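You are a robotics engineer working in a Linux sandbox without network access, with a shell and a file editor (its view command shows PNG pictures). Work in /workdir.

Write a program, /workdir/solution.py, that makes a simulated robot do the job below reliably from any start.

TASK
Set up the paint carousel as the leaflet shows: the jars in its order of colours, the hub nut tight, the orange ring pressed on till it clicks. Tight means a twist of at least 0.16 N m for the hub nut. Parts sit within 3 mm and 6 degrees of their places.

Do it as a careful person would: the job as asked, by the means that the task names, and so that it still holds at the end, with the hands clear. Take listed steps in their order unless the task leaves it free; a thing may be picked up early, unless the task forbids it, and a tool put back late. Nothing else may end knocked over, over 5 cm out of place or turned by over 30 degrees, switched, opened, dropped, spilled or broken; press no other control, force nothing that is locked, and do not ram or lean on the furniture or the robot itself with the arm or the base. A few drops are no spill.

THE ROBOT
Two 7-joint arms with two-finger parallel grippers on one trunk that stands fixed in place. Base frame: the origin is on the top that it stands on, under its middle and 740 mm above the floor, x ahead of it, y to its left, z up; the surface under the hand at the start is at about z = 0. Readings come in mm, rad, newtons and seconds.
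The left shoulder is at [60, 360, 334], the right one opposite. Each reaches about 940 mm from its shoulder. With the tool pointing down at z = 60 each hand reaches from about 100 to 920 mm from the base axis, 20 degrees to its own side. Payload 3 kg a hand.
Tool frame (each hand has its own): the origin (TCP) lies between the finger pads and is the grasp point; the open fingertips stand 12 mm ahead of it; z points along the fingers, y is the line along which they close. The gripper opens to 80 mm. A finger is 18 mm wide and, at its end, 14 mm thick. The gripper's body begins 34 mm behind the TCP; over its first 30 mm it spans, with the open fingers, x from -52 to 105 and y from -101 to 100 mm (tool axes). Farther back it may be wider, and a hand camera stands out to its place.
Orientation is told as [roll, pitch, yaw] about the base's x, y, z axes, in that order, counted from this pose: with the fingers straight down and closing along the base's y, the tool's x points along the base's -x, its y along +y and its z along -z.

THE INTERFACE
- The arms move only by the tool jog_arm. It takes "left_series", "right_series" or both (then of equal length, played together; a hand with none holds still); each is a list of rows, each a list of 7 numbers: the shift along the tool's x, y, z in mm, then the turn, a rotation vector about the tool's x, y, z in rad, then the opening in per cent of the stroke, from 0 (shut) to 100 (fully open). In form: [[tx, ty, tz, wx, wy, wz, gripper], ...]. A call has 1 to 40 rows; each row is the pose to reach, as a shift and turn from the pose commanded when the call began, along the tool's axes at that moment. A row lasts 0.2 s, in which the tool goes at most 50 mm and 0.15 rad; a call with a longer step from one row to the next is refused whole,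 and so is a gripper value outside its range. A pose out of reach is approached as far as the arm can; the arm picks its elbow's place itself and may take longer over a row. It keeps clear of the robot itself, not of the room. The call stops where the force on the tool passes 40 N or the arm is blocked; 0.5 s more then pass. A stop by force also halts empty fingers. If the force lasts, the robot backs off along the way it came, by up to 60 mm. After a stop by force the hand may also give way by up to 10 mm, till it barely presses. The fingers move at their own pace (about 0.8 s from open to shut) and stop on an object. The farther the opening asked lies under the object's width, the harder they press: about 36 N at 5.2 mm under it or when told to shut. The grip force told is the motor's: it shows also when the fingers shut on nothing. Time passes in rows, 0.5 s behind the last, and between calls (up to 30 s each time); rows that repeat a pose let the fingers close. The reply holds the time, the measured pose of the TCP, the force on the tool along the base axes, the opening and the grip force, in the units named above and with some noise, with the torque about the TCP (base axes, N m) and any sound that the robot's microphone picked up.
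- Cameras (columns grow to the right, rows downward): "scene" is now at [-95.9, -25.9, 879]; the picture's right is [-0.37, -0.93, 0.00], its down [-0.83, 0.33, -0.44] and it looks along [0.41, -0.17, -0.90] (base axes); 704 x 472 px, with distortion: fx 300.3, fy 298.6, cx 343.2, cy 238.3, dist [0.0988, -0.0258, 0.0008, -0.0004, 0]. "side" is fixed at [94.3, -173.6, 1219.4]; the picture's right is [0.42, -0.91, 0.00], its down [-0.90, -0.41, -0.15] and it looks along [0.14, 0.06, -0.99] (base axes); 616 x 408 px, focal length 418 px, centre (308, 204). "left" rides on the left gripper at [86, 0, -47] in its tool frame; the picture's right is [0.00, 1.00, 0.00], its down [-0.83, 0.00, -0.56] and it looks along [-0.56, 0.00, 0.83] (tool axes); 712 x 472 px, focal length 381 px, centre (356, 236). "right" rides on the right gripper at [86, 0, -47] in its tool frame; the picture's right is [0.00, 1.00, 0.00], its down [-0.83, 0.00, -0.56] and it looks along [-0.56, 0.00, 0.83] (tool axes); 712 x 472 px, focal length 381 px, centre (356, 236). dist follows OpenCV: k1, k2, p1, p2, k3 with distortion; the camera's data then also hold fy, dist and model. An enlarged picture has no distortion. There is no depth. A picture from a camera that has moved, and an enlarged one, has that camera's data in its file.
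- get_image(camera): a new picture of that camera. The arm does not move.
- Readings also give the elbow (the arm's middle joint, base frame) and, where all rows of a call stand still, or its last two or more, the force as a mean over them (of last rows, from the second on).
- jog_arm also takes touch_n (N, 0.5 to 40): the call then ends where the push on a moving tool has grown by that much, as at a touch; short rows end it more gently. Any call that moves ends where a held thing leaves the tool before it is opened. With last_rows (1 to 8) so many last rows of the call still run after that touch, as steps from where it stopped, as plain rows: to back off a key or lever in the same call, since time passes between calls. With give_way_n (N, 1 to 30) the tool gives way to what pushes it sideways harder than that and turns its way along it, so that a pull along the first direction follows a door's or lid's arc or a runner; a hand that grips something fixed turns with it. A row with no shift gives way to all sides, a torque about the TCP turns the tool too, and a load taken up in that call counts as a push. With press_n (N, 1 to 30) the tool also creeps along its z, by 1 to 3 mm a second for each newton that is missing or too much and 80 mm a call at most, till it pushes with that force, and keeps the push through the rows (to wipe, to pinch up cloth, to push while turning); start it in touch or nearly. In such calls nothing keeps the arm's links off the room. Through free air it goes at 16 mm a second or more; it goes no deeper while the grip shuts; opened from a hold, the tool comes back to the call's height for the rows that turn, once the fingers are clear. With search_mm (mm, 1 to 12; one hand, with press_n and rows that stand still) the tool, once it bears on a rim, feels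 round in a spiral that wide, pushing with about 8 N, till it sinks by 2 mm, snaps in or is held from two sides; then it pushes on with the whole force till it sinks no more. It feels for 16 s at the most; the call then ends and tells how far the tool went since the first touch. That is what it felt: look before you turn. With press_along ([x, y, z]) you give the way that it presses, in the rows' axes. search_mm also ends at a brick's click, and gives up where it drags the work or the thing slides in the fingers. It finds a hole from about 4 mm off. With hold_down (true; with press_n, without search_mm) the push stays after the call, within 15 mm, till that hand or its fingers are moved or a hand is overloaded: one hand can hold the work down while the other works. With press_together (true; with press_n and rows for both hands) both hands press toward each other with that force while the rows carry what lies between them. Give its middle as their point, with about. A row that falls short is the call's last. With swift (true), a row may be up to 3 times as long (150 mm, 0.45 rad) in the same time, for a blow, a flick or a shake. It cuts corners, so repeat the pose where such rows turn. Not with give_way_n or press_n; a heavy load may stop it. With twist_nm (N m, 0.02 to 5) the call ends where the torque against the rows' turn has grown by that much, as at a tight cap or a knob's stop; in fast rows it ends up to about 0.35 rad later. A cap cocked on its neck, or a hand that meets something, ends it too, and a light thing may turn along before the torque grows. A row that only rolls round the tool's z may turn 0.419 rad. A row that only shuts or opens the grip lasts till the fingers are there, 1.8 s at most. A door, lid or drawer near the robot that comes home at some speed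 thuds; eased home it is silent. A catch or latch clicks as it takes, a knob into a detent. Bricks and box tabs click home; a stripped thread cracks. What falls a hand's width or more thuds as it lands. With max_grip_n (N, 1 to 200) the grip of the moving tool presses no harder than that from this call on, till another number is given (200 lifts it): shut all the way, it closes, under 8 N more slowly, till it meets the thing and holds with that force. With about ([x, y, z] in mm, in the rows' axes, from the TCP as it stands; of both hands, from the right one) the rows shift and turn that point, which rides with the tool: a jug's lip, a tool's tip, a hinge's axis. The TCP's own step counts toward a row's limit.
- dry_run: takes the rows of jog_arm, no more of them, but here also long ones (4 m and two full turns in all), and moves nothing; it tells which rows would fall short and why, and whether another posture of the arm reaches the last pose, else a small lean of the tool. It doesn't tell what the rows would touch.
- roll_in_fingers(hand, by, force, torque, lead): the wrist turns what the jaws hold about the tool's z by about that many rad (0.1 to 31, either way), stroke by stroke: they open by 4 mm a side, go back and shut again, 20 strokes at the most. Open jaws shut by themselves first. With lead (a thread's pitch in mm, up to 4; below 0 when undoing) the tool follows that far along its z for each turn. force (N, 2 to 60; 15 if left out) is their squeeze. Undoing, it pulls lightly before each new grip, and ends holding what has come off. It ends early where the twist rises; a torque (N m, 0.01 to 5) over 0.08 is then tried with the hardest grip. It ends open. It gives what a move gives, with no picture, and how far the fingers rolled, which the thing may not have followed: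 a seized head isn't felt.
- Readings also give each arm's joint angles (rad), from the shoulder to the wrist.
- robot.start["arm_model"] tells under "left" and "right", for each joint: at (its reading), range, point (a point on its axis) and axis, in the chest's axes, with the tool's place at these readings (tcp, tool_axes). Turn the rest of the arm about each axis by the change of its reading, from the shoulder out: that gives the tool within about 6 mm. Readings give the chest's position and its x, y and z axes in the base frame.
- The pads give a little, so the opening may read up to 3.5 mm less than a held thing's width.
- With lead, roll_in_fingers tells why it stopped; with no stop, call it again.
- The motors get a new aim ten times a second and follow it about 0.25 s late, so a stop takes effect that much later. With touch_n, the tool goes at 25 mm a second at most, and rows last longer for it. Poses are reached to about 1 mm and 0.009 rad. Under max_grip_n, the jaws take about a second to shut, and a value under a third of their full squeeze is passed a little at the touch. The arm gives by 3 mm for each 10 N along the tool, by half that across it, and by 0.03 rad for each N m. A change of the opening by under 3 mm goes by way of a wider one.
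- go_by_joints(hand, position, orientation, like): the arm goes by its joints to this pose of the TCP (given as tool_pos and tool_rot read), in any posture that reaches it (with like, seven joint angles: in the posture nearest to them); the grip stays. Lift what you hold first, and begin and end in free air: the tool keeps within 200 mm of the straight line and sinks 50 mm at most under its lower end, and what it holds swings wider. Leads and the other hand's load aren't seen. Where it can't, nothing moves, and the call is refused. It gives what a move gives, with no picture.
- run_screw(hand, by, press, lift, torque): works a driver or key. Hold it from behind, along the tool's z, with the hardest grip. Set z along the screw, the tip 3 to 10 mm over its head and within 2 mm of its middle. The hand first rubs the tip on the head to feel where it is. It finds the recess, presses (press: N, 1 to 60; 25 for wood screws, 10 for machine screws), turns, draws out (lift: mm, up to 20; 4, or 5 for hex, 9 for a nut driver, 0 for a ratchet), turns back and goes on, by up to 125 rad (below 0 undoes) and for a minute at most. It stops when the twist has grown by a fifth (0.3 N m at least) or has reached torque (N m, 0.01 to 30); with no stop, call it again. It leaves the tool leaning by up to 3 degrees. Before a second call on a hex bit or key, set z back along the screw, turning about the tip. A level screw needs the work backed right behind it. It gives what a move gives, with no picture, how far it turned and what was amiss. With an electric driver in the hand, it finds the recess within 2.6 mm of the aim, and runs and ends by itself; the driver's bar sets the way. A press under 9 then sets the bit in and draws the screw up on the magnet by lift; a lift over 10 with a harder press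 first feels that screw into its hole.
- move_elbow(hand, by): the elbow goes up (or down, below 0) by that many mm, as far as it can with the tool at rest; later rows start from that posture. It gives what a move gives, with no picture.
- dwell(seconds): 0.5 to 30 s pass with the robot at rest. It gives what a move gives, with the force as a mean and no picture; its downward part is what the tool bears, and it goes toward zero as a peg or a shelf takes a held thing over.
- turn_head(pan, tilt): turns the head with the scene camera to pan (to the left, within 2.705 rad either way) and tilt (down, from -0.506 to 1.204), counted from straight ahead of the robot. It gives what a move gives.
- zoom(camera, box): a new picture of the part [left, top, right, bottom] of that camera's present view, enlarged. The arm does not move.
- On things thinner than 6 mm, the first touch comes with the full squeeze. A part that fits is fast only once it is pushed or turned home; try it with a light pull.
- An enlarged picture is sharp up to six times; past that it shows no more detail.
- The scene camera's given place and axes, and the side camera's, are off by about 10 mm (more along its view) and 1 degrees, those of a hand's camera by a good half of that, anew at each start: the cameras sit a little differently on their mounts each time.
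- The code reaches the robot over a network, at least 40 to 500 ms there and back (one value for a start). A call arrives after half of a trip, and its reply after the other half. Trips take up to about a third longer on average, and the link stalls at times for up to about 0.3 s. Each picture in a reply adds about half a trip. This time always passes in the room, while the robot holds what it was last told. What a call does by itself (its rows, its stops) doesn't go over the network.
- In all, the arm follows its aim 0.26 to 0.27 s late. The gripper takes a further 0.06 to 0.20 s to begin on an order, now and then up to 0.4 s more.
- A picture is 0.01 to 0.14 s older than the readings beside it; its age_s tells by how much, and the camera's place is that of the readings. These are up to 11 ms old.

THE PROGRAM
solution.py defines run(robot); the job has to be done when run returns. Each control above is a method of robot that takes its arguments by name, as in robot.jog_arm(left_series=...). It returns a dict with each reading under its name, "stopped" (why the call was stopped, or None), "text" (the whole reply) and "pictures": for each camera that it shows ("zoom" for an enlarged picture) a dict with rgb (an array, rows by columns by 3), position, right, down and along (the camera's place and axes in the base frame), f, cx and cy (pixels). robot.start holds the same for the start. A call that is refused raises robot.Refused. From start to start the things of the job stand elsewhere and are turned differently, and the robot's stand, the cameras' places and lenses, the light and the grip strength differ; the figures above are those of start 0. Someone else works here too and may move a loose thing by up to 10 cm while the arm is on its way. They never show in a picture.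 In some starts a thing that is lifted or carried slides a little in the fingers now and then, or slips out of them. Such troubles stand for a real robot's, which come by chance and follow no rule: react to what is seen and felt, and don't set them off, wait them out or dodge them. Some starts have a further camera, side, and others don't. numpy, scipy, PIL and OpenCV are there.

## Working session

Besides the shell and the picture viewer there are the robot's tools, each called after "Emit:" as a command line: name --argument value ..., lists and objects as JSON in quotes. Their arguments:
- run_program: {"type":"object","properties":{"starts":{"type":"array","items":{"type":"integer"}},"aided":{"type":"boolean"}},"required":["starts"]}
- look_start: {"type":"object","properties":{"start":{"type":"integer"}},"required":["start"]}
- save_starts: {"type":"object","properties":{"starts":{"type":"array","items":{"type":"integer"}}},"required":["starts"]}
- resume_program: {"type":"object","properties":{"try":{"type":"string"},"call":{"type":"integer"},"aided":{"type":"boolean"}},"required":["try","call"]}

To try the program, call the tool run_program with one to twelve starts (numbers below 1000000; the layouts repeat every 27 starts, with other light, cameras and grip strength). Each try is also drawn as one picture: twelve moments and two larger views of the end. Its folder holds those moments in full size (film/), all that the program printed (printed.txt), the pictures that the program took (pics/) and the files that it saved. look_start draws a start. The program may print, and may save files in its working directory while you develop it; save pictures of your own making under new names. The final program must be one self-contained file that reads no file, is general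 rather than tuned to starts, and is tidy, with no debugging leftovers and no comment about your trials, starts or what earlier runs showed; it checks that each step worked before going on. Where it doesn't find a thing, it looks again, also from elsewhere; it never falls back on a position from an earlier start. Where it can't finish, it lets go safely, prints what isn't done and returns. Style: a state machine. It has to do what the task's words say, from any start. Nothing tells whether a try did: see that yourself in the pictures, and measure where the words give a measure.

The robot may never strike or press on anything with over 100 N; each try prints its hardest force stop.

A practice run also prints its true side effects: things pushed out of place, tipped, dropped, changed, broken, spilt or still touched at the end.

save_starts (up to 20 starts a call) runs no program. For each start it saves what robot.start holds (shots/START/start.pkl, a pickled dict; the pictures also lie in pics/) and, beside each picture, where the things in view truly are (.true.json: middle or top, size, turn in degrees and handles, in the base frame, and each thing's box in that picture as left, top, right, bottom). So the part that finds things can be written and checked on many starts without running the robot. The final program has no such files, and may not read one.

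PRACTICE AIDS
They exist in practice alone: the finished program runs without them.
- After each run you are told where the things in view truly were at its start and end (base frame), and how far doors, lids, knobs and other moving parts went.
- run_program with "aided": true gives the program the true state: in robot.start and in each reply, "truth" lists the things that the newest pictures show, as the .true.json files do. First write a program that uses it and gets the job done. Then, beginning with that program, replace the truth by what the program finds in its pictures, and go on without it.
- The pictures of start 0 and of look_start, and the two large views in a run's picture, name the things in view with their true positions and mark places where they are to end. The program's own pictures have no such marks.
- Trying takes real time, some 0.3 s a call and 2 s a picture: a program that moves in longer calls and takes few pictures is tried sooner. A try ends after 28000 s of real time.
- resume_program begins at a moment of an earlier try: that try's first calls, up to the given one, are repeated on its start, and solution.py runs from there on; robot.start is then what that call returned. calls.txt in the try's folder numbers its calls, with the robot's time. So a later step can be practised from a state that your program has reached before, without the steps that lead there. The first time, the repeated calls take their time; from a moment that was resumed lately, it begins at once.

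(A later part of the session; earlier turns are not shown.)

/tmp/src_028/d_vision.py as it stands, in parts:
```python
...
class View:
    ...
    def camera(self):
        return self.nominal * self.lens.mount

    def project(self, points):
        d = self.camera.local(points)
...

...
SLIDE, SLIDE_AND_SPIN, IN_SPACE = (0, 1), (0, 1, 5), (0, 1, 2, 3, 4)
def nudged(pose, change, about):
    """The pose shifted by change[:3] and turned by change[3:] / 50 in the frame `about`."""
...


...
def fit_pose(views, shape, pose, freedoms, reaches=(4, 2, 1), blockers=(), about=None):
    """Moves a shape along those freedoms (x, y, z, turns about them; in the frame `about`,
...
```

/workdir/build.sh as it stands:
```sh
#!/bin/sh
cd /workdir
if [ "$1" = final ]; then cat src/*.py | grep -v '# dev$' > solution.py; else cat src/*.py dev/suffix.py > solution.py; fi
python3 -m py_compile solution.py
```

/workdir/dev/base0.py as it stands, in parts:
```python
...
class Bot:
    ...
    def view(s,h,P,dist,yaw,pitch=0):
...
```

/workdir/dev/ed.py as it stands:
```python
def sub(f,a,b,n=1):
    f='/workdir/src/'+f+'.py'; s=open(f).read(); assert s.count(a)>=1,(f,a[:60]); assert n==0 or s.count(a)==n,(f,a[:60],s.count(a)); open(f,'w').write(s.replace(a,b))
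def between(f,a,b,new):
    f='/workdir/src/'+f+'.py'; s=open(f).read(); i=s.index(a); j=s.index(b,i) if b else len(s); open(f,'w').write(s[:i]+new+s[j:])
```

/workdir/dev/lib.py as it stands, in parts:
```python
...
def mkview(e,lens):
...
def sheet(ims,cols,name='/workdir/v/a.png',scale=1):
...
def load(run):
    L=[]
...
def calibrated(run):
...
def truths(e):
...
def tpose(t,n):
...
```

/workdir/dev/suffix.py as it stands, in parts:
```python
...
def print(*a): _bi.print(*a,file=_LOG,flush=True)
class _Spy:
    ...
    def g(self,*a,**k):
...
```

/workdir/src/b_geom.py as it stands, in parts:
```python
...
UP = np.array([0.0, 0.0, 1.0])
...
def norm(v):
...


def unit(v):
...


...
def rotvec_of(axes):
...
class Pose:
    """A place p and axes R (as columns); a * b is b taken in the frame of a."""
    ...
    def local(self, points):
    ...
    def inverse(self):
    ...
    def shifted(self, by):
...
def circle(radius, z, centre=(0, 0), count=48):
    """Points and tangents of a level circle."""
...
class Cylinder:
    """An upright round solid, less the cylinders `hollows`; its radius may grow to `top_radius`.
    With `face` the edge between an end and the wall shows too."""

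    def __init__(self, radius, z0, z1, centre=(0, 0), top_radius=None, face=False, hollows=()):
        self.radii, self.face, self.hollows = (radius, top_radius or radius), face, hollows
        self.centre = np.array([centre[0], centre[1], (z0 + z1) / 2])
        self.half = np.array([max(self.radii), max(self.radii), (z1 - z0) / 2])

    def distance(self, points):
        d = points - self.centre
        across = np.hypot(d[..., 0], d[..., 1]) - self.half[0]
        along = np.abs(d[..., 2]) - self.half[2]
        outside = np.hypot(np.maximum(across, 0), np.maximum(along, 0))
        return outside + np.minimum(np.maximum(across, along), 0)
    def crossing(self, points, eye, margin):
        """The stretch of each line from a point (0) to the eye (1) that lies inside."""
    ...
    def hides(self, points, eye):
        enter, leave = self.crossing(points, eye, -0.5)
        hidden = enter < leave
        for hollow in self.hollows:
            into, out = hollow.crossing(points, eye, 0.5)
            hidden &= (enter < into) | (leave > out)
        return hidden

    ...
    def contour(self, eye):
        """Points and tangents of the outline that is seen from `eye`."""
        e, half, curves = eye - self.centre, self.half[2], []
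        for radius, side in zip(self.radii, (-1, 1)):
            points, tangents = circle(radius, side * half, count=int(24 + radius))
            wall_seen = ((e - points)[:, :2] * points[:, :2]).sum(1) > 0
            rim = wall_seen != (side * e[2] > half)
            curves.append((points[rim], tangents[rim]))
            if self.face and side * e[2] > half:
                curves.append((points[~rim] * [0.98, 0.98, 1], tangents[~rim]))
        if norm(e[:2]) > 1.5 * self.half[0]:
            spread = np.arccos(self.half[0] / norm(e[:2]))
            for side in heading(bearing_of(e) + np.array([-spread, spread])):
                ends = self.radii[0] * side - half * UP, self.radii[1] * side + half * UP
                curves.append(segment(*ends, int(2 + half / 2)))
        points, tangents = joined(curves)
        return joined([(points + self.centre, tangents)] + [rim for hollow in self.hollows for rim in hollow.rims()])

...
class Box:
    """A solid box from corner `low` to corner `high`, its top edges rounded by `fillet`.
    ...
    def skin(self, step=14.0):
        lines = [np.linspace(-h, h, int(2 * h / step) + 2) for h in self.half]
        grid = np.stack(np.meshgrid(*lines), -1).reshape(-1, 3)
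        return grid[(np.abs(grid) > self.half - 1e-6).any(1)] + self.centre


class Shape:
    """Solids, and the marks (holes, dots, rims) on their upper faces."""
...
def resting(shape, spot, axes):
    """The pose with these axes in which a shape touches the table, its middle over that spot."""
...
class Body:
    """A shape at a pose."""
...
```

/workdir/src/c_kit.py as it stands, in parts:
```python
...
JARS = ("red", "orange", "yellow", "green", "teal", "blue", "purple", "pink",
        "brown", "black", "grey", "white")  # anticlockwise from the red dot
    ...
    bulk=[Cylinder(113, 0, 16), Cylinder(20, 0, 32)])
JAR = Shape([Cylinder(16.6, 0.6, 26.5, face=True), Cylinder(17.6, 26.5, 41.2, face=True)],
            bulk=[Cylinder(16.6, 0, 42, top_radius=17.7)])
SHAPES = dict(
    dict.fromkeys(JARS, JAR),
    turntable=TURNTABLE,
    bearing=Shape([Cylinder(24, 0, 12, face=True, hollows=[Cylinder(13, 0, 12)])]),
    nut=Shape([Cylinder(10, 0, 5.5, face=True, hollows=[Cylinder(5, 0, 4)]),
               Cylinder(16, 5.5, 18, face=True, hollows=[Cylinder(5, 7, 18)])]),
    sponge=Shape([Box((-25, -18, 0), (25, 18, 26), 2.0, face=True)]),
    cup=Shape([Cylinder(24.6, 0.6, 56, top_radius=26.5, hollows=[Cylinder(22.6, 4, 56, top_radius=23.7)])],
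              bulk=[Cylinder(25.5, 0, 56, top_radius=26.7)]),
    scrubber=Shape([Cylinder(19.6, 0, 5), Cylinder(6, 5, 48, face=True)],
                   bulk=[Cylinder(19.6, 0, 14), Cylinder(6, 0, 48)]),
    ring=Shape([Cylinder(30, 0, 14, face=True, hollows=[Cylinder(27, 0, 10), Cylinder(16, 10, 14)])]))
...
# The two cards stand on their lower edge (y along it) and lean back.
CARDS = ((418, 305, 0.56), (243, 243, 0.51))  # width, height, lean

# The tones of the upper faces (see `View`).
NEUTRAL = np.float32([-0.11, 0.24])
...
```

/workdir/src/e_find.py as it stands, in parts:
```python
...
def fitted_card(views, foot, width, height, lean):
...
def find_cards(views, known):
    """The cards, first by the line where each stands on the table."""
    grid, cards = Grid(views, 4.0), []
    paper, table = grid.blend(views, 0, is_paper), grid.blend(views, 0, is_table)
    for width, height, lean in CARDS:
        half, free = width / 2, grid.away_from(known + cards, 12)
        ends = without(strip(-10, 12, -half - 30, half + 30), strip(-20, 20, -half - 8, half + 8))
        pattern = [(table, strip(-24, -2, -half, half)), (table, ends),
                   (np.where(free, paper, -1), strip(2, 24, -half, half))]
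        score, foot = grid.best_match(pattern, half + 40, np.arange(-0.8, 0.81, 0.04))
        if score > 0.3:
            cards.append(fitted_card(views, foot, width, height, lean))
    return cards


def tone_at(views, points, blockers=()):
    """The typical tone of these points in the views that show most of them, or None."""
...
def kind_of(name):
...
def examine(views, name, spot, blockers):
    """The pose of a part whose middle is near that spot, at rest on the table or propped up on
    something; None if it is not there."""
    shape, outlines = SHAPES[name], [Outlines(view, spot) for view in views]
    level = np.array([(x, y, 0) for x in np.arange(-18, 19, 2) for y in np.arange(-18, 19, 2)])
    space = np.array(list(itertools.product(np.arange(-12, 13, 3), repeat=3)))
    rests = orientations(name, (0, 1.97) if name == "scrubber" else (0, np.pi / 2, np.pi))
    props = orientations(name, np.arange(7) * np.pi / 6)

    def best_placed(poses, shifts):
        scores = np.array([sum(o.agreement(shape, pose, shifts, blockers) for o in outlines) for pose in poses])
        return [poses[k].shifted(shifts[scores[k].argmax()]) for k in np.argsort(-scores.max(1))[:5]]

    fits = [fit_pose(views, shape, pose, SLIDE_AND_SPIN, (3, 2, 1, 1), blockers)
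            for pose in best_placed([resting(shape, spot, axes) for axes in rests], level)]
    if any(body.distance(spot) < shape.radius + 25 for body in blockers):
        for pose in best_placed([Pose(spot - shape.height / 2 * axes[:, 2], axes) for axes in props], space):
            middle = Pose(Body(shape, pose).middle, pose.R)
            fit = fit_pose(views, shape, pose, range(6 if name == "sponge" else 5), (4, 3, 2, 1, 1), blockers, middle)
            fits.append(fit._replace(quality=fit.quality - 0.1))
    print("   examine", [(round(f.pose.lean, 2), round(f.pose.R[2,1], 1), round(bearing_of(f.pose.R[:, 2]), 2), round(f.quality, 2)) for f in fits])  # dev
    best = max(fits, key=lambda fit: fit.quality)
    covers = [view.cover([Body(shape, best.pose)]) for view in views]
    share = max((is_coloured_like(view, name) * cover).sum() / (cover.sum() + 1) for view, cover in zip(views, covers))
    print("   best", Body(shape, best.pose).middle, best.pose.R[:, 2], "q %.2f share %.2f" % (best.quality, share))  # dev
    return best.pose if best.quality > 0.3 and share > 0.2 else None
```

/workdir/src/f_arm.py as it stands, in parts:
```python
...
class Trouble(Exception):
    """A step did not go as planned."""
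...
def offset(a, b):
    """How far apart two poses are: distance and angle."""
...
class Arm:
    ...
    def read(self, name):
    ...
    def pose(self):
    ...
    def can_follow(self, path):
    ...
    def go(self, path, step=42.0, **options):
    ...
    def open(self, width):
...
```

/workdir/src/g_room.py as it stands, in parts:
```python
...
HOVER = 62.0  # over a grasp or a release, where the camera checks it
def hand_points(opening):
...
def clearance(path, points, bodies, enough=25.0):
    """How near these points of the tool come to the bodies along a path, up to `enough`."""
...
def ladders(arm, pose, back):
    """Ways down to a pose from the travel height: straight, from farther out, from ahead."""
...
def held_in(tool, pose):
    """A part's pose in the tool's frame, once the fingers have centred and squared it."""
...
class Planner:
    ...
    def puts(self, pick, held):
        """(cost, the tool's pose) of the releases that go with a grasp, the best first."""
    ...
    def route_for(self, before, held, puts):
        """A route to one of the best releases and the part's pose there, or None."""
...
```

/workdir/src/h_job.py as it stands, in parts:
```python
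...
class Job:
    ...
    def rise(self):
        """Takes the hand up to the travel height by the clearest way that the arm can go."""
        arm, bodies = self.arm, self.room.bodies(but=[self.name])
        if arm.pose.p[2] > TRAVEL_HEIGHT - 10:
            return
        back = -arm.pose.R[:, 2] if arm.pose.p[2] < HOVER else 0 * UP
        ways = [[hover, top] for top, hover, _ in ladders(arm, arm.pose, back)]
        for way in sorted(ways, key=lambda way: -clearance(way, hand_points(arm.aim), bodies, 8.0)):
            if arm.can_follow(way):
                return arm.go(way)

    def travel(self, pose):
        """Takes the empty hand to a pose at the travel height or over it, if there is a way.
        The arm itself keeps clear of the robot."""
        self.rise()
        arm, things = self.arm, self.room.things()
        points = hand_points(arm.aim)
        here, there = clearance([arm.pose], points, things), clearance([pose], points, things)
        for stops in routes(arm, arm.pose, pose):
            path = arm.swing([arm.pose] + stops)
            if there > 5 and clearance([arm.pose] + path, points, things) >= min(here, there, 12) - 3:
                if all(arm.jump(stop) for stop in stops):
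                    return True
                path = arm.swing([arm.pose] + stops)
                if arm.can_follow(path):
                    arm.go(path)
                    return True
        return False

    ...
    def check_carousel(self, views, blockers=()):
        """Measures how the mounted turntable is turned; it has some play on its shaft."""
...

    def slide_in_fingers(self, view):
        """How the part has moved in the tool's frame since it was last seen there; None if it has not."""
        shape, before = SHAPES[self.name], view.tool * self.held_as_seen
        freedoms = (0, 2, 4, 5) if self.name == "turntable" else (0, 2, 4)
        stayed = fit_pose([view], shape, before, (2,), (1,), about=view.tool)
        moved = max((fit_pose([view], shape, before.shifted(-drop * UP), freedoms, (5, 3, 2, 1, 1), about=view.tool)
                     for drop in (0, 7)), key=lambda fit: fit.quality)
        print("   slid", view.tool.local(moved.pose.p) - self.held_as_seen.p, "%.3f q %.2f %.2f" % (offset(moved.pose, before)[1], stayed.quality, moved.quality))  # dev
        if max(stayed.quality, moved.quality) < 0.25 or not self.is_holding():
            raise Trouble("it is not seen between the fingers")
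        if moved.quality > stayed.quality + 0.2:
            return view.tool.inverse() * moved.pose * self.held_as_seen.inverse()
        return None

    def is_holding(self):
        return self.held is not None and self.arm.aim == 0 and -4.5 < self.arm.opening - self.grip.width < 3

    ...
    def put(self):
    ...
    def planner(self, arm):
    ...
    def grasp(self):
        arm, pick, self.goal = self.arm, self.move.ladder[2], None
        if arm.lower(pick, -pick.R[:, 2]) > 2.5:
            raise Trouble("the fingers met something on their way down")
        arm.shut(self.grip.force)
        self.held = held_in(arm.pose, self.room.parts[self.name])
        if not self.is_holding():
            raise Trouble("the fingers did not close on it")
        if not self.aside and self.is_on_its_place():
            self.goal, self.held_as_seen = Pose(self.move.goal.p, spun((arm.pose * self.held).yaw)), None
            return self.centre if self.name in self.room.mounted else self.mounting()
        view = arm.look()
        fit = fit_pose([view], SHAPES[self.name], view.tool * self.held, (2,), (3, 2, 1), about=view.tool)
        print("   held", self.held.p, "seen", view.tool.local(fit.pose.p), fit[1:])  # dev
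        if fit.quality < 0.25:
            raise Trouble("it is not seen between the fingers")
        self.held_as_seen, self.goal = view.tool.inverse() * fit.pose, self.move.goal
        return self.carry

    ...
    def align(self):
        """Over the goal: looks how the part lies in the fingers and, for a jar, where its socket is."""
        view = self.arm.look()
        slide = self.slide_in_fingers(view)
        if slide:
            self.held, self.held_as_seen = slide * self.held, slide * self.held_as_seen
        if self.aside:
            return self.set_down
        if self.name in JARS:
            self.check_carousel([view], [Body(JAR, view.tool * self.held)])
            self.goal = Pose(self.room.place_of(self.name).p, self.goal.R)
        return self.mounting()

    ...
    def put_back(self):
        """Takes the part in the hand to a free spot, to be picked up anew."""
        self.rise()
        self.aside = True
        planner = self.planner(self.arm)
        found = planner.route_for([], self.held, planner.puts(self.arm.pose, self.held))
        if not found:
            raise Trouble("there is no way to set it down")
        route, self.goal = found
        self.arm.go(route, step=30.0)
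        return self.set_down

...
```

View /workdir/v/a.png

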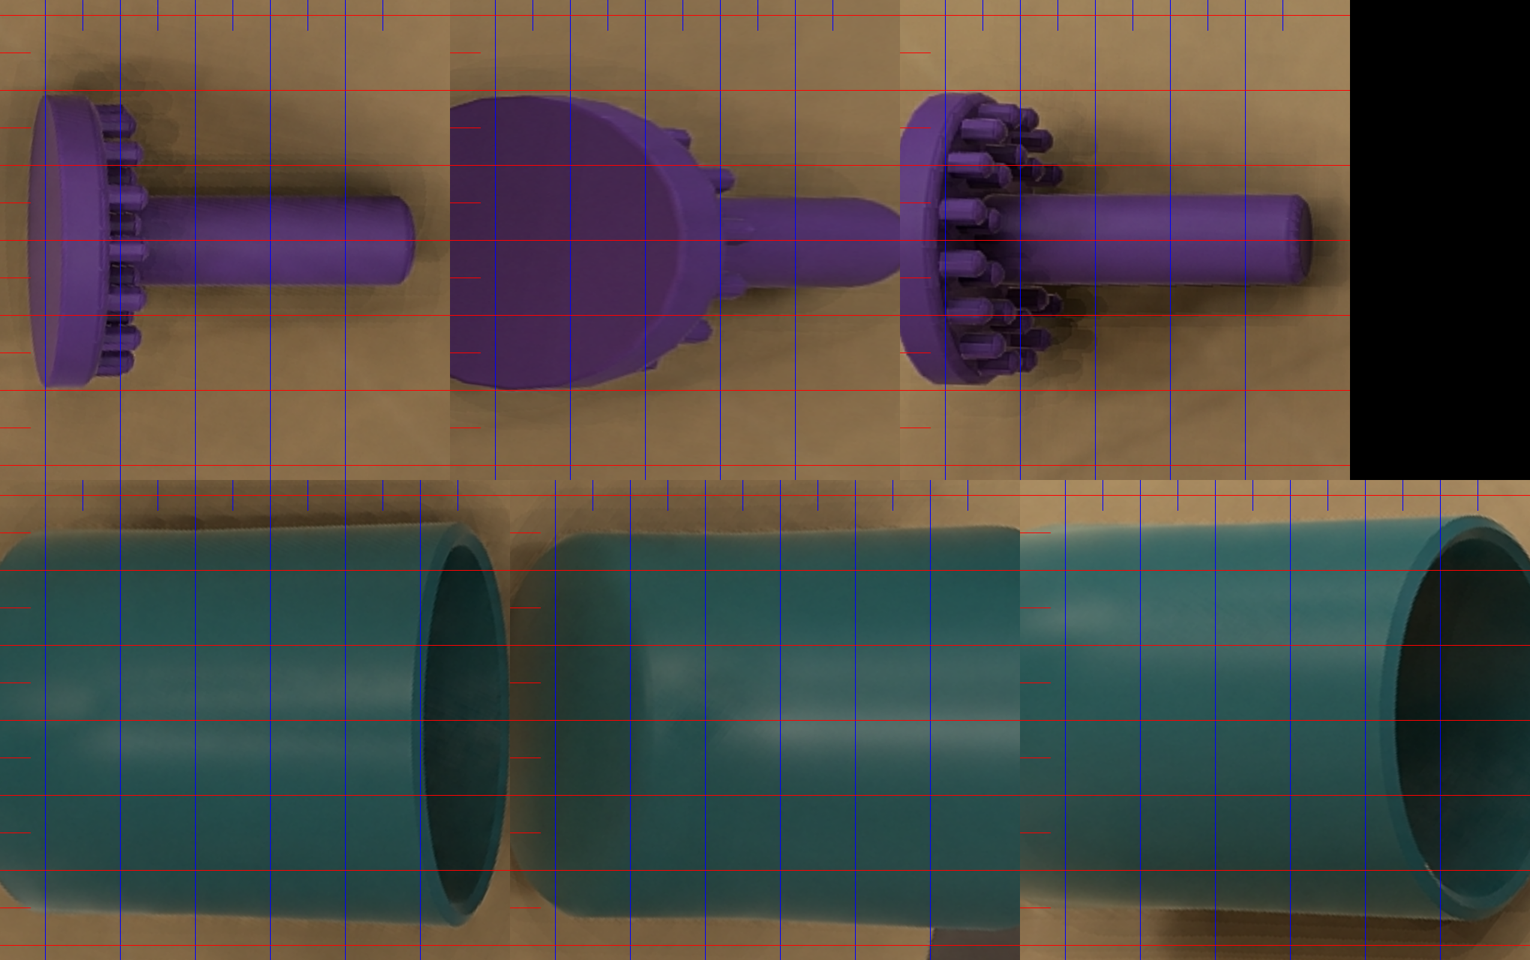

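```bash
cd /workdir && cat > /tmp/e1.py <<'E'
exec(open('dev/ed.py').read())
sub('b_geom','''    """An upright round solid, less the cylinders `hollows`; its radius may grow to `top_radius`.
    With `face` the edge between an end and the wall shows too."""

    def __init__(self, radius, z0, z1, centre=(0, 0), top_radius=None, face=False, hollows=()):
        self.radii, self.face, self.hollows = (radius, top_radius or radius), face, hollows
''','''    """An upright round solid, less the cylinders `hollows`; its radius may grow to `top_radius`, its
    two ends be rounded by `fillets`. With `face` the edge between an end and the wall shows too."""

    def __init__(self, radius, z0, z1, centre=(0, 0), top_radius=None, fillets=(0, 0), face=False, hollows=()):
        self.radii, self.fillets, self.face, self.hollows = (radius, top_radius or radius), fillets, face, hollows
''')
between('b_geom','''        for radius, side in zip(self.radii, (-1, 1)):
            points, tangents = circle(radius, side * half''','''        if norm(e[:2]) > 1.5 * self.half[0]:''','''        for radius, fillet, side in zip(self.radii, self.fillets, (-1, 1)):
            points, tangents = circle(radius - fillet, side * (half - fillet), count=int(24 + radius))
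            outward = unit(points * [1, 1, 0]) + side * UP
            normals = unit(np.cross(tangents, e - points))
            normals *= np.sign((normals * outward).sum(1))[:, None]
            wall_seen = ((e - points)[:, :2] * points[:, :2]).sum(1) > 0
            rim = wall_seen != (side * e[2] > half)
            curves.append(((points + fillet * normals)[rim], tangents[rim]))
            if self.face and side * e[2] > half:
                curves.append(((points + 0.7 * fillet * outward)[~rim] * [0.99, 0.99, 1], tangents[~rim]))
''')
sub('b_geom','''        enter, leave = self.crossing(points, eye, -0.5)''','''        enter, leave = self.crossing(points, eye, -0.5 - 0.4 * max(self.fillets))''')
between('c_kit','JAR = Shape(','SHAPES = dict(','''JAR = Shape([Cylinder(17, 0, 30, fillets=(2, 0), face=True), Cylinder(18, 30, 42, fillets=(0, 1.5), face=True)],
            bulk=[Cylinder(17, 0, 42, top_radius=18)])
''')
sub('c_kit','''    cup=Shape([Cylinder(24.6, 0.6, 56, top_radius=26.5, hollows=[Cylinder(22.6, 4, 56, top_radius=23.7)])],''','''    cup=Shape([Cylinder(24.8, 0, 56, top_radius=26.7, fillets=(2, 0),
                        hollows=[Cylinder(22.6, 4, 56, top_radius=23.7)])],''')
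sub('c_kit','''Cylinder(19.6, 0, 5), Cylinder(6, 5, 48, face=True)],
                   bulk=[Cylinder(19.6, 0, 14)''','''Cylinder(19.6, 0, 6), Cylinder(6, 6, 48, fillets=(0, 1.2), face=True)],
                   bulk=[Cylinder(19.6, 0, 12)''')
sub('e_find','(0, 1.97)','(0, 1.88)')
E
python3 /tmp/e1.py; cat > /tmp/t21.py <<'E'
exec(open('/workdir/dev/lib.py').read())
for run,name,i,spot in [('029_start28','white',16,(441,420,18)),('029_start28','white',27,(407,358,21)),('029_start28','white',38,(520,21,17)),('029_start28','white',60,(520,21,17)),('029_start29','scrubber',16,(450,490,13)),('029_start29','cup',38,(561,551,26)),('029_start29','cup',49,(339,540,28)),('029_start31','black',14,(428,336,21))]:
    L=load(run); le,base=calibrated(run); print(name,i)
    examine([mkview(L[i+2*k],le) for k in range(3)],name,np.array(spot,float)+[3,-2,0],[])
E
python3 /tmp/t21.py
```

```text
white 16
   examine [(np.float64(1.57), np.float64(0.0), np.float64(1.07), np.float64(0.49)), (np.float64(3.14), np.float64(0.0), np.float64(-0.01), np.float64(0.26)), (np.float64(1.57), np.float64(0.0), np.float64(-2.1), np.float64(0.26)), (np.float64(1.57), np.float64(0.0), np.float64(-0.51), np.float64(0.19)), (np.float64(1.57), np.float64(0.0), np.float64(2.69), np.float64(0.2))]
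   best [441.12 419.11  17.55] [0.48 0.88 0.  ] q 0.49 share 0.97
white 27
   examine [(np.float64(3.14), np.float64(0.0), np.float64(-0.52), np.float64(0.69)), (np.float64(0.0), np.float64(0.0), np.float64(0.0), np.float64(0.33)), (np.float64(1.57), np.float64(0.0), np.float64(-1.54), np.float64(0.26)), (np.float64(1.57), np.float64(0.0), np.float64(3.12), np.float64(0.3)), (np.float64(1.57), np.float64(0.0), np.float64(-1.81), np.float64(0.19))]
   best [406.36 358.34  21.  ] [ 0. -0. -1.] q 0.69 share 0.94
white 38
   examine [(np.float64(1.57), np.float64(0.0), np.float64(-1.56), np.float64(0.61)), (np.float64(3.14), np.float64(0.0), np.float64(-0.0), np.float64(0.3)), (np.float64(1.57), np.float64(0.0), np.float64(1.6), np.float64(0.4)), (np.float64(1.57), np.float64(0.0), np.float64(0.03), np.float64(0.23)), (np.float64(0.0), np.float64(0.0), np.float64(0.0), np.float64(0.2))]
   best [520.29  20.49  17.55] [ 0.01 -1.    0.  ] q 0.61 share 0.97
white 60
   examine [(np.float64(1.57), np.float64(0.0), np.float64(-1.57), np.float64(0.62)), (np.float64(3.14), np.float64(0.0), np.float64(0.11), np.float64(0.26)), (np.float64(1.57), np.float64(0.0), np.float64(1.59), np.float64(0.38)), (np.float64(1.57), np.float64(0.0), np.float64(0.02), np.float64(0.21)), (np.float64(1.57), np.float64(0.0), np.float64(3.13), np.float64(0.24))]
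   best [519.88  20.81  17.55] [ 0.01 -1.    0.  ] q 0.62 share 0.96
scrubber 16
   examine [(np.float64(1.88), np.float64(0.0), np.float64(1.09), np.float64(0.56)), (np.float64(1.88), np.float64(0.0), np.float64(1.25), np.float64(0.28)), (np.float64(1.88), np.float64(0.0), np.float64(0.81), np.float64(0.31)), (np.float64(1.88), np.float64(0.0), np.float64(1.56), np.float64(0.21)), (np.float64(1.88), np.float64(0.0), np.float64(2.89), np.float64(0.22))]
   best [450.29 490.41  14.58] [ 0.44  0.85 -0.3 ] q 0.56 share 0.97
cup 38
   examine [(np.float64(1.57), np.float64(0.0), np.float64(1.56), np.float64(0.65)), (np.float64(1.57), np.float64(0.0), np.float64(-1.62), np.float64(0.44)), (np.float64(1.57), np.float64(0.0), np.float64(-1.5), np.float64(0.41)), (np.float64(1.57), np.float64(0.0), np.float64(1.52), np.float64(0.57)), (np.float64(1.57), np.float64(0.0), np.float64(-1.67), np.float64(0.4))]
   best [561.52 551.39  26.29] [0.01 1.   0.  ] q 0.65 share 0.97
cup 49
   examine [(np.float64(0.0), np.float64(0.0), np.float64(0.0), np.float64(0.78)), (np.float64(3.14), np.float64(0.0), np.float64(0.08), np.float64(0.47)), (np.float64(1.57), np.float64(0.0), np.float64(1.82), np.float64(0.26)), (np.float64(1.57), np.float64(0.0), np.float64(-1.04), np.float64(0.2)), (np.float64(1.57), np.float64(0.0), np.float64(2.07), np.float64(0.16))]
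   best [339.82 540.11  28.  ] [0. 0. 1.] q 0.78 share 0.91
black 14
   examine [(np.float64(0.0), np.float64(0.0), np.float64(0.0), np.float64(0.67)), (np.float64(3.14), np.float64(0.0), np.float64(-0.08), np.float64(0.29)), (np.float64(1.57), np.float64(0.0), np.float64(-0.95), np.float64(0.2)), (np.float64(1.57), np.float64(0.0), np.float64(-1.25), np.float64(0.18)), (np.float64(1.57), np.float64(0.0), np.float64(1.91), np.float64(0.17))]
   best [428.77 335.54  21.  ] [0. 0. 1.] q 0.67 share 0.55
```

```bash
cd /workdir && ls runs | tr '\n' ' '; cat > /tmp/t22.py <<'E'
exec(open('/workdir/dev/lib.py').read())
import re as _re
np.set_printoptions(legacy='1.25',precision=1)
def free_fit(view,name,pose,drops=(0,7)):
    fr=(0,2,4,5) if name=='turntable' else (0,2,4)
    return max((fit_pose([view],SHAPES[name],pose.shifted(-d*UP),fr,(5,3,2,1,1),about=view.tool) for d in drops),key=lambda f:f.quality)
rng=np.random.default_rng(0); res=[]
for run in sys.argv[1:]:
    L=load(run); le,base=calibrated(run)
    for i in range(1,len(L)-1):
        if L[i]['tag']=='grasp' and L[i+1]['tag']=='align':
            n=L[i]['name']; v0,v1=mkview(L[i],le),mkview(L[i+1],le); t=truths(L[i]).get(n)
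            if n in('turntable','sponge') or abs(v0.tool.R[2,2])<.999 and not t: continue
            if t and t['tilt']>5: continue
            p=Pose([*v0.tool.p[:2],0]) if not t else tpose(t,n)
            held=held_in(v0.tool,p)
            f0=fit_pose([v0],SHAPES[n],v0.tool*held,(0,2,4),(3,2,1,1),about=v0.tool); seen=v0.tool.inverse()*f0.pose
            out=[]
            for sl in ([0,0,0,0,0,0],[0,0,3,0,0,0],[3,0,0,0,0,0],[0,0,0,0,5,0]):
                b=nudged(v1.tool*seen,-np.array(sl,float),v1.tool)
                st=fit_pose([v1],SHAPES[n],b,(2,),(1,),about=v1.tool); mv=free_fit(v1,n,b)
                d=v1.tool.inverse()*mv.pose*(v1.tool.inverse()*b).inverse()
                out+=[st.quality,mv.quality,*(d.p[[0,2]]-np.array(sl)[[0,2]]),50*rotvec_of(d.R)[1]-sl[4]]
            res.append((n,f0.quality,*out))
R=np.array([r[1:] for r in res])
for k in ('jar','nut','bearing','cup','scrubber','ring'):
    A=R[[kind_of(r[0])==k for r in res]]
    if len(A):
        print(k,len(A),'q0 %.2f min %.2f'%(A[:,0].mean(),A[:,0].min()))
        for j,nm in enumerate(('none','z3','x3','tilt.1')):
            B=A[:,1+5*j:6+5*j]; g=B[:,1]-B[:,0]
            print('   ',nm,'stay %.2f gain mean %.2f min %.2f max %.2f  >.2: %d'%(B[:,0].mean(),g.mean(),g.min(),g.max(),(g>.2).sum()),'err sd',B[:,2:].std(0),'max',abs(B[:,2:]).max(0))
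E
python3 /tmp/t22.py $(cd runs; ls -d 028_start{0,1,2,5,7,9} 029_start28 2>/dev/null)
```

```text
002_start0 003_start0 004_start0 005_start0 006_start0 007_start0 008_start0 009_start0 010_start0 010_start11 010_start4 010_start8 011_start0 012_start0 013_start0 014_start0 015_start0 016_start0 017_start0 018_start0 019_start0 020_start0 021_start0 022_start0 023_start0 024_start0 025_start0 026_start27 026_start28 026_start29 026_start30 026_start31 026_start32 026_start33 026_start34 026_start35 026_start36 026_start37 026_start38 027_start0 027_start4 028_start1 028_start2 028_start3 028_start5 028_start6 028_start7 028_start8 028_start9 029_start27 029_start28 029_start29 029_start31 jar 61 q0 0.62 min 0.51
    none stay 0.62 gain mean 0.01 min -0.20 max 0.19  >.2: 0 err sd [1.9 1.4 3.4] max [ 6.5  4.7 11.5]
    z3 stay 0.30 gain mean 0.34 min 0.19 max 0.58  >.2: 59 err sd [1.3 1.5 2.5] max [ 4.9  5.9 11.8]
    x3 stay 0.26 gain mean 0.37 min 0.15 max 0.66  >.2: 59 err sd [1.4 1.3 1.9] max [4.9 4.5 6.8]
    tilt.1 stay 0.40 gain mean 0.21 min 0.04 max 0.39  >.2: 34 err sd [2.3 2.2 4.9] max [ 8.4  8.8 15. ]
nut 10 q0 0.71 min 0.51
    none stay 0.69 gain mean 0.02 min -0.05 max 0.10  >.2: 0 err sd [1.  0.9 0.6] max [2.9 2.8 1.9]
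    z3 stay 0.22 gain mean 0.51 min 0.34 max 0.67  >.2: 10 err sd [1.1 1.  0.8] max [3.  2.9 2. ]
    x3 stay 0.22 gain mean 0.50 min 0.41 max 0.70  >.2: 10 err sd [1.1 1.  0.8] max [3.4 3.1 2.4]
    tilt.1 stay 0.54 gain mean 0.15 min -0.01 max 0.26  >.2: 2 err sd [1.4 1.2 1. ] max [4.1 3.5 3.1]
bearing 5 q0 0.63 min 0.52
    none stay 0.68 gain mean 0.03 min -0.03 max 0.14  >.2: 0 err sd [0.5 0.5 1. ] max [1.5 1.4 2.8]
    z3 stay 0.32 gain mean 0.31 min 0.19 max 0.42  >.2: 3 err sd [2.5 0.7 3.1] max [6.3 1.4 5.6]
    x3 stay 0.31 gain mean 0.32 min 0.10 max 0.41  >.2: 4 err sd [2.2 1.1 2.7] max [6.4 2.6 5.6]
    tilt.1 stay 0.45 gain mean 0.16 min 0.07 max 0.29  >.2: 1 err sd [2.4 0.9 2.6] max [6.2 1.6 5.7]
cup 10 q0 0.71 min 0.54
    none stay 0.75 gain mean 0.04 min -0.03 max 0.12  >.2: 0 err sd [0.4 0.4 0.5] max [0.7 0.9 1. ]
    z3 stay 0.48 gain mean 0.31 min 0.23 max 0.38  >.2: 10 err sd [0.3 0.3 0.6] max [0.7 0.8 1.2]
    x3 stay 0.17 gain mean 0.64 min 0.42 max 0.87  >.2: 10 err sd [0.3 0.4 0.5] max [0.8 0.9 1. ]
    tilt.1 stay 0.39 gain mean 0.40 min 0.17 max 0.54  >.2: 9 err sd [0.2 0.6 0.6] max [0.5 1.4 1.2]
scrubber 4 q0 0.73 min 0.61
    none stay 0.68 gain mean 0.02 min -0.07 max 0.10  >.2: 0 err sd [1.9 0.8 3.4] max [4.5 1.4 6.9]
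    z3 stay 0.42 gain mean 0.27 min 0.20 max 0.36  >.2: 3 err sd [1.9 0.3 3.4] max [3.9 0.5 5.9]
    x3 stay 0.45 gain mean 0.23 min 0.14 max 0.30  >.2: 3 err sd [1.8 0.7 3.1] max [4.5 1.6 7.3]
    tilt.1 stay 0.40 gain mean 0.26 min 0.19 max 0.35  >.2: 3 err sd [2.7 1.5 5.8] max [ 4.9  3.5 10.5]
```

```bash
cd /workdir && cat > /tmp/t23.py <<'E'
exec(open('/workdir/dev/lib.py').read())
ims=[]
for run in sys.argv[1:]:
    L=load(run); le,base=calibrated(run); V=[mkview(e,le) for e in L[:10]]
    x,y=np.meshgrid(np.arange(1000,-200,-4.),np.arange(900,-900,-4.),indexing='ij'); P=np.dstack([x,y,0*x])
    im=np.zeros(x.shape+(3,),np.float32); w=np.zeros(x.shape,np.float32)+1e-3
    for v in V[:4]:
        u=v.project(P); s=v.read(v.clear,u)*(v.camera.local(P)[...,2]>10); im+=s[...,None]*v.read(v.image,u); w+=s
    im=np.uint8(im/w[...,None]).copy()
    for t in (600,700,800,900): cv2.line(im,(0,(1000-t)//4),(450,(1000-t)//4),(255,0,0),1)
    for t in (-600,0,600): cv2.line(im,((900-t)//4,0),((900-t)//4,300),(0,0,255),1)
    cv2.putText(im,run,(5,290),0,.5,(255,255,255),1); ims.append(im)
sheet(ims,4)
E
python3 /tmp/t23.py 026_start{27,28,29,30,31,32,33,34,35,36,37,38}
```

```text
(no output)
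```

View /workdir/v/a.png

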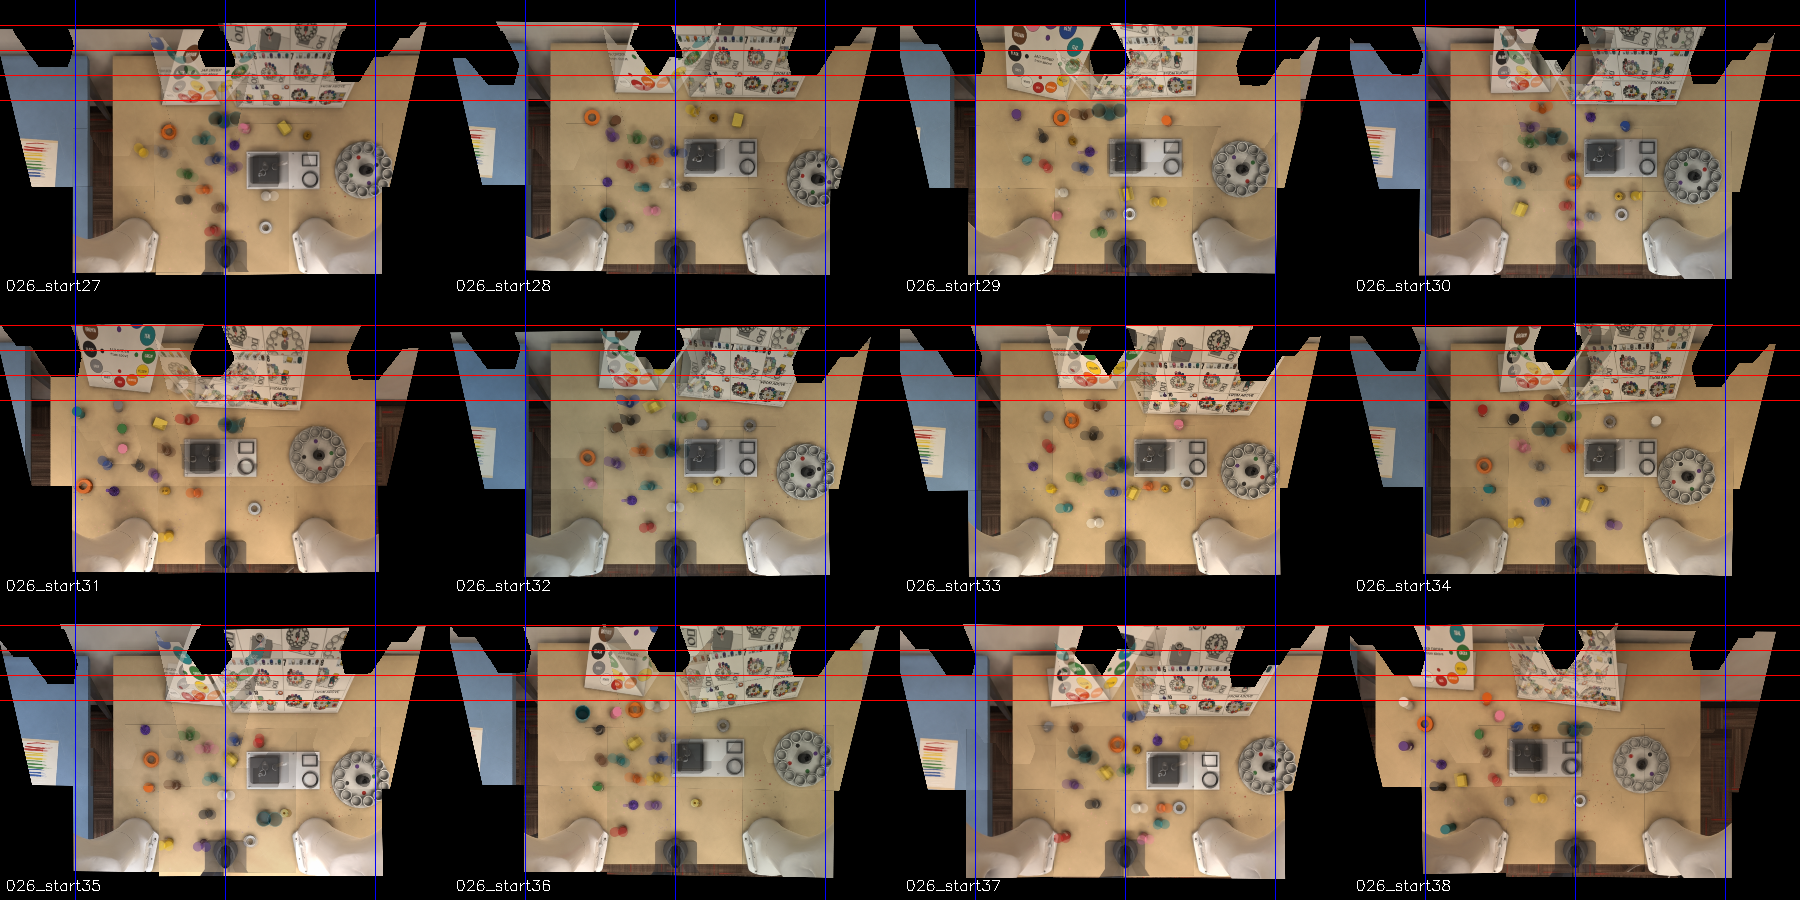

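```bash
cd /workdir && cat > /tmp/e2.py <<'E'
exec(open('dev/ed.py').read())
sub('b_geom','''        lines = [np.linspace(-h, h, int(2 * h / step) + 2) for h in self.half]''','''        lines = [np.linspace(-h, h, min(int(2 * h / step) + 2, 18)) for h in self.half]''')
sub('c_kit','''CARDS = ((418, 305, 0.56), (243, 243, 0.51))  # width, height, lean
''','''CARDS = ((418, 305, 0.56), (243, 243, 0.51))  # width, height, lean
BEHIND_CARDS = Shape([Box((165, -1000, 0), (300, 1000, 600))])  # where a wall may stand
''')
sub('e_find','''    """The cards, first by the line where each stands on the table."""''','''    """The cards, first by the line where each stands on the table, and the space behind them."""''')
sub('e_find','''            cards.append(fitted_card(views, foot, width, height, lean))
    return cards
''','''            cards.append(fitted_card(views, foot, width, height, lean))
    if len(cards) == len(CARDS):
        cards.append(Body(BEHIND_CARDS, Pose([max(card.pose.p[0] for card in cards), 0, 0])))
    return cards
''')
between('h_job','''        back = -arm.pose.R[:, 2] if arm.pose.p[2] < HOVER''','''    def travel(self, pose):''','''        backs = (-arm.pose.R[:, 2], UP) if arm.pose.p[2] < HOVER else (0 * UP,)
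        ways = [[hover, top] for back in backs for top, hover, _ in ladders(arm, arm.pose, back)]
        gaps = [clearance(way, hand_points(arm.aim), bodies, 8.0) for way in ways]
        for gap, way in sorted(zip(gaps, ways), key=lambda option: -option[0]):
            if arm.can_follow(way):
                return arm.go(way) if gap > 3 else arm.go(way, touch_n=8)

''')
between('h_job','''    def slide_in_fingers(self, view):''','''    def is_holding(self):''','''    def fit_in_fingers(self, view, pose, freedoms=None, reaches=(5, 3, 2, 1, 1)):
        """Fits the held part; the pads leave it free to shift along them and to turn between them."""
        freedoms = freedoms or ((0, 2, 4, 5) if self.name == "turntable" else (0, 2, 4))
        return fit_pose([view], SHAPES[self.name], pose, freedoms, reaches, about=view.tool)

    def slide_in_fingers(self, view):
        """How the part has moved in the tool's frame since it was last seen there; None if it has not."""
        before = view.tool * self.held_as_seen
        stayed = self.fit_in_fingers(view, before, (2,), (1,))
        starts = [before.shifted(-drop * UP) for drop in (0, 7)]
        sunk = [self.fit_in_fingers(view, start, (2,)) for start in starts]
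        tipped = [self.fit_in_fingers(view, start) for start in starts]
        print("   slid", *["%.2f" % f.quality for f in [stayed, *sunk, *tipped]])  # dev
        options = [(stayed.quality + 0.22, stayed), *((fit.quality + 0.08, fit) for fit in sunk),
                   *((fit.quality, fit) for fit in tipped)]
        best = max(options, key=lambda option: option[0])[1]
        if best.quality < 0.25 or not self.is_holding():
            raise Trouble("it is not seen between the fingers")
        if best is not stayed: print("   SLIDE", view.tool.local(best.pose.p) - self.held_as_seen.p, offset(best.pose, before)[1])  # dev
        return None if best is stayed else view.tool.inverse() * best.pose * self.held_as_seen.inverse()

''')
sub('h_job','''        fit = fit_pose([view], SHAPES[self.name], view.tool * self.held, (2,), (3, 2, 1), about=view.tool)
''','''        fit = self.fit_in_fingers(view, view.tool * self.held, reaches=(3, 2, 1, 1))
''')
between('h_job','''        slide = self.slide_in_fingers(view)
''','''        if self.name in JARS:
            self.check_carousel([view], [Body(JAR''','''        slide, put = self.slide_in_fingers(view), self.put()
        if slide:
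            self.held, self.held_as_seen = slide * self.held, slide * self.held_as_seen
        if self.aside:
            if slide:
                part = Body(SHAPES[self.name], put * self.held)
                self.goal = resting(part.shape, part.middle, part.pose.R)
            return self.set_down
''')
between('h_job','''        planner = self.planner(self.arm)
''','''        if not found:
            raise Trouble("there is no way to set it down")''','''        planner, former = self.planner(self.arm), self.room.parts[self.name] * self.held.inverse()
        found = (planner.route_for([], self.held, planner.puts(self.arm.pose, self.held))
                 or planner.route_for([], self.held, [(0, former)]))
''')
sub('h_job','''        """Takes the part in the hand to a free spot, to be picked up anew."""''','''        """Takes the part in the hand to a free spot, or to where it was, to be picked up anew."""''')
E
python3 /tmp/e2.py && ./build.sh && cat /tmp/t5.py | head -30 && python3 /tmp/t5.py 2>&1 | tail -20
```

```text
exec(open('/workdir/dev/lib.py').read())
D,TR=pickle.load(open('/tmp/tones.pkl','rb'))
names=[n for n in STEPS if n!='turntable']; X={}
for s in map(int,sys.argv[1:]):
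    run=f'026_start{s}'; L=load(run); le,base=calibrated(run); T=TR[s]
    V=[mkview(e,le) for e in L]; t=time.time(); B=ROBOT+[Body(BASE,base)]
    tt=find_turntable(V[:4],B); B.append(Body(TURNTABLE,tt)); C=find_cards(V[:4],B); B+=C; t1=time.time()
    S=sightings(V[:4],names,B); N=named(S,names,{})
    print(s,'tt',round(norm(tt.p-T['turntable'][0]),1),round(np.degrees(wrap(tt.yaw-T['turntable'][1])),1),'cards',[(np.round(c.pose.p[:2]).tolist(),round(float(bearing_of(c.pose.R[:,1])-np.pi/2),2)) for c in C],'t %.1f %.1f'%(t1-t,time.time()-t1),len(S),'missing',[n for n in names if n not in N],'bad',[(n,round(norm(N[n].p-T[n][0]),1)) for n in N if n in T and norm(N[n].p-T[n][0])>2])
    q={n:[x for x in S if x.pose is N[n]][0] for n in N}
    print('    ',' '.join('%s %s %.2f'%(n,q[n].tone,q[n].quality) for n in('nut','ring','sponge') if n in q),'| worst',[(n,round(float(q[n].quality),2),round(float(tone_gap(q[n].tone,n)),1)) for n in q if tone_gap(q[n].tone,n)+8*(1-q[n].quality)>4.5])
    sheet([draw(v,B[3:]+[Body(SHAPES[n],p) for n,p in N.items()]) for v in V[:4]],2,f'v/s{s}.png')
    pickle.dump({n:(p.p,p.R) for n,p in (N|{'turntable':tt}).items()}|{'cards':[(c.pose.p,c.pose.R) for c in C]},open(f'runs/{run}/parts.pkl','wb'))
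```

```bash
cd /workdir && python3 /tmp/t5.py 27 28 29 30 31 32 33 34 35 36 37 38 2>&1 | sed 's/cards.*) *\] t/t/' | sed -E 's/nut \[.*\| worst/worst/' | cut -c1-200
```

```text
27 tt 0.6 0.1 t 4.7 18.6 22 missing [] bad [('white', np.float64(2.1))]
     worst [('orange', 0.52, 0.8), ('green', 0.51, 0.9), ('teal', 0.43, 0.4), ('purple', 0.59, 1.2), ('black', 0.56, 1.6), ('sponge', 0.51, 0.6), ('cup', 0.51, 0.7), ('scrubber', 0.51, 0.9)]
28 tt 0.1 -0.3 t 4.1 16.5 26 missing [] bad []
     worst [('red', 0.63, 1.7), ('yellow', 0.57, 1.3), ('pink', 0.43, 0.2), ('grey', 0.52, 0.9)]
29 tt 0.6 -0.2 t 3.8 14.1 22 missing [] bad []
     worst [('red', 0.67, 2.4), ('yellow', 0.57, 1.3), ('teal', 0.61, 1.5)]
30 tt 0.8 -0.3 t 6.3 29.9 24 missing [] bad []
     worst [('orange', 0.64, 1.7)]
31 tt 0.4 -0.4 t 6.9 22.2 33 missing [] bad []
     worst [('yellow', 0.5, 0.5), ('blue', 0.57, 2.1), ('purple', 0.64, 1.8), ('black', 0.67, 2.1)]
32 tt 1.2 -0.4 t 5.7 16.9 27 missing [] bad []
     worst [('red', 0.7, 2.4), ('yellow', 0.56, 1.0), ('purple', 0.59, 1.3), ('pink', 0.45, 0.2)]
33 tt 0.8 -0.1 t 5.1 21.3 30 missing [] bad []
     worst [('yellow', 0.58, 1.4)]
34 tt 0.8 0.4 t 5.0 17.6 34 missing [] bad [('black', np.float64(2.2))]
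     worst [('orange', 0.56, 1.1), ('brown', 0.53, 1.0)]
35 tt 0.7 0.2 t 4.9 18.8 29 missing [] bad []
     worst []
36 tt 0.5 -0.5 t 5.0 19.6 31 missing [] bad [('pink', np.float64(2.1))]
     worst [('red', 0.6, 2.2), ('orange', 0.54, 1.2), ('yellow', 0.51, 0.6), ('teal', 0.54, 1.0), ('brown', 0.58, 1.8), ('scrubber', 0.62, 1.7)]
37 tt 0.7 0.4 t 4.1 15.9 26 missing [] bad []
     worst [('bearing', 0.58, 1.2), ('orange', 0.52, 0.7), ('yellow', 0.52, 1.6), ('pink', 0.38, 0.5), ('black', 0.52, 1.8), ('grey', 0.45, 0.1), ('cup', 0.48, 1.0)]
38 tt 0.1 0.2 t 3.8 12.5 21 missing ['teal'] bad []
     worst [('red', 0.66, 2.3), ('orange', 0.48, 1.3), ('blue', 0.46, 0.2)]
```

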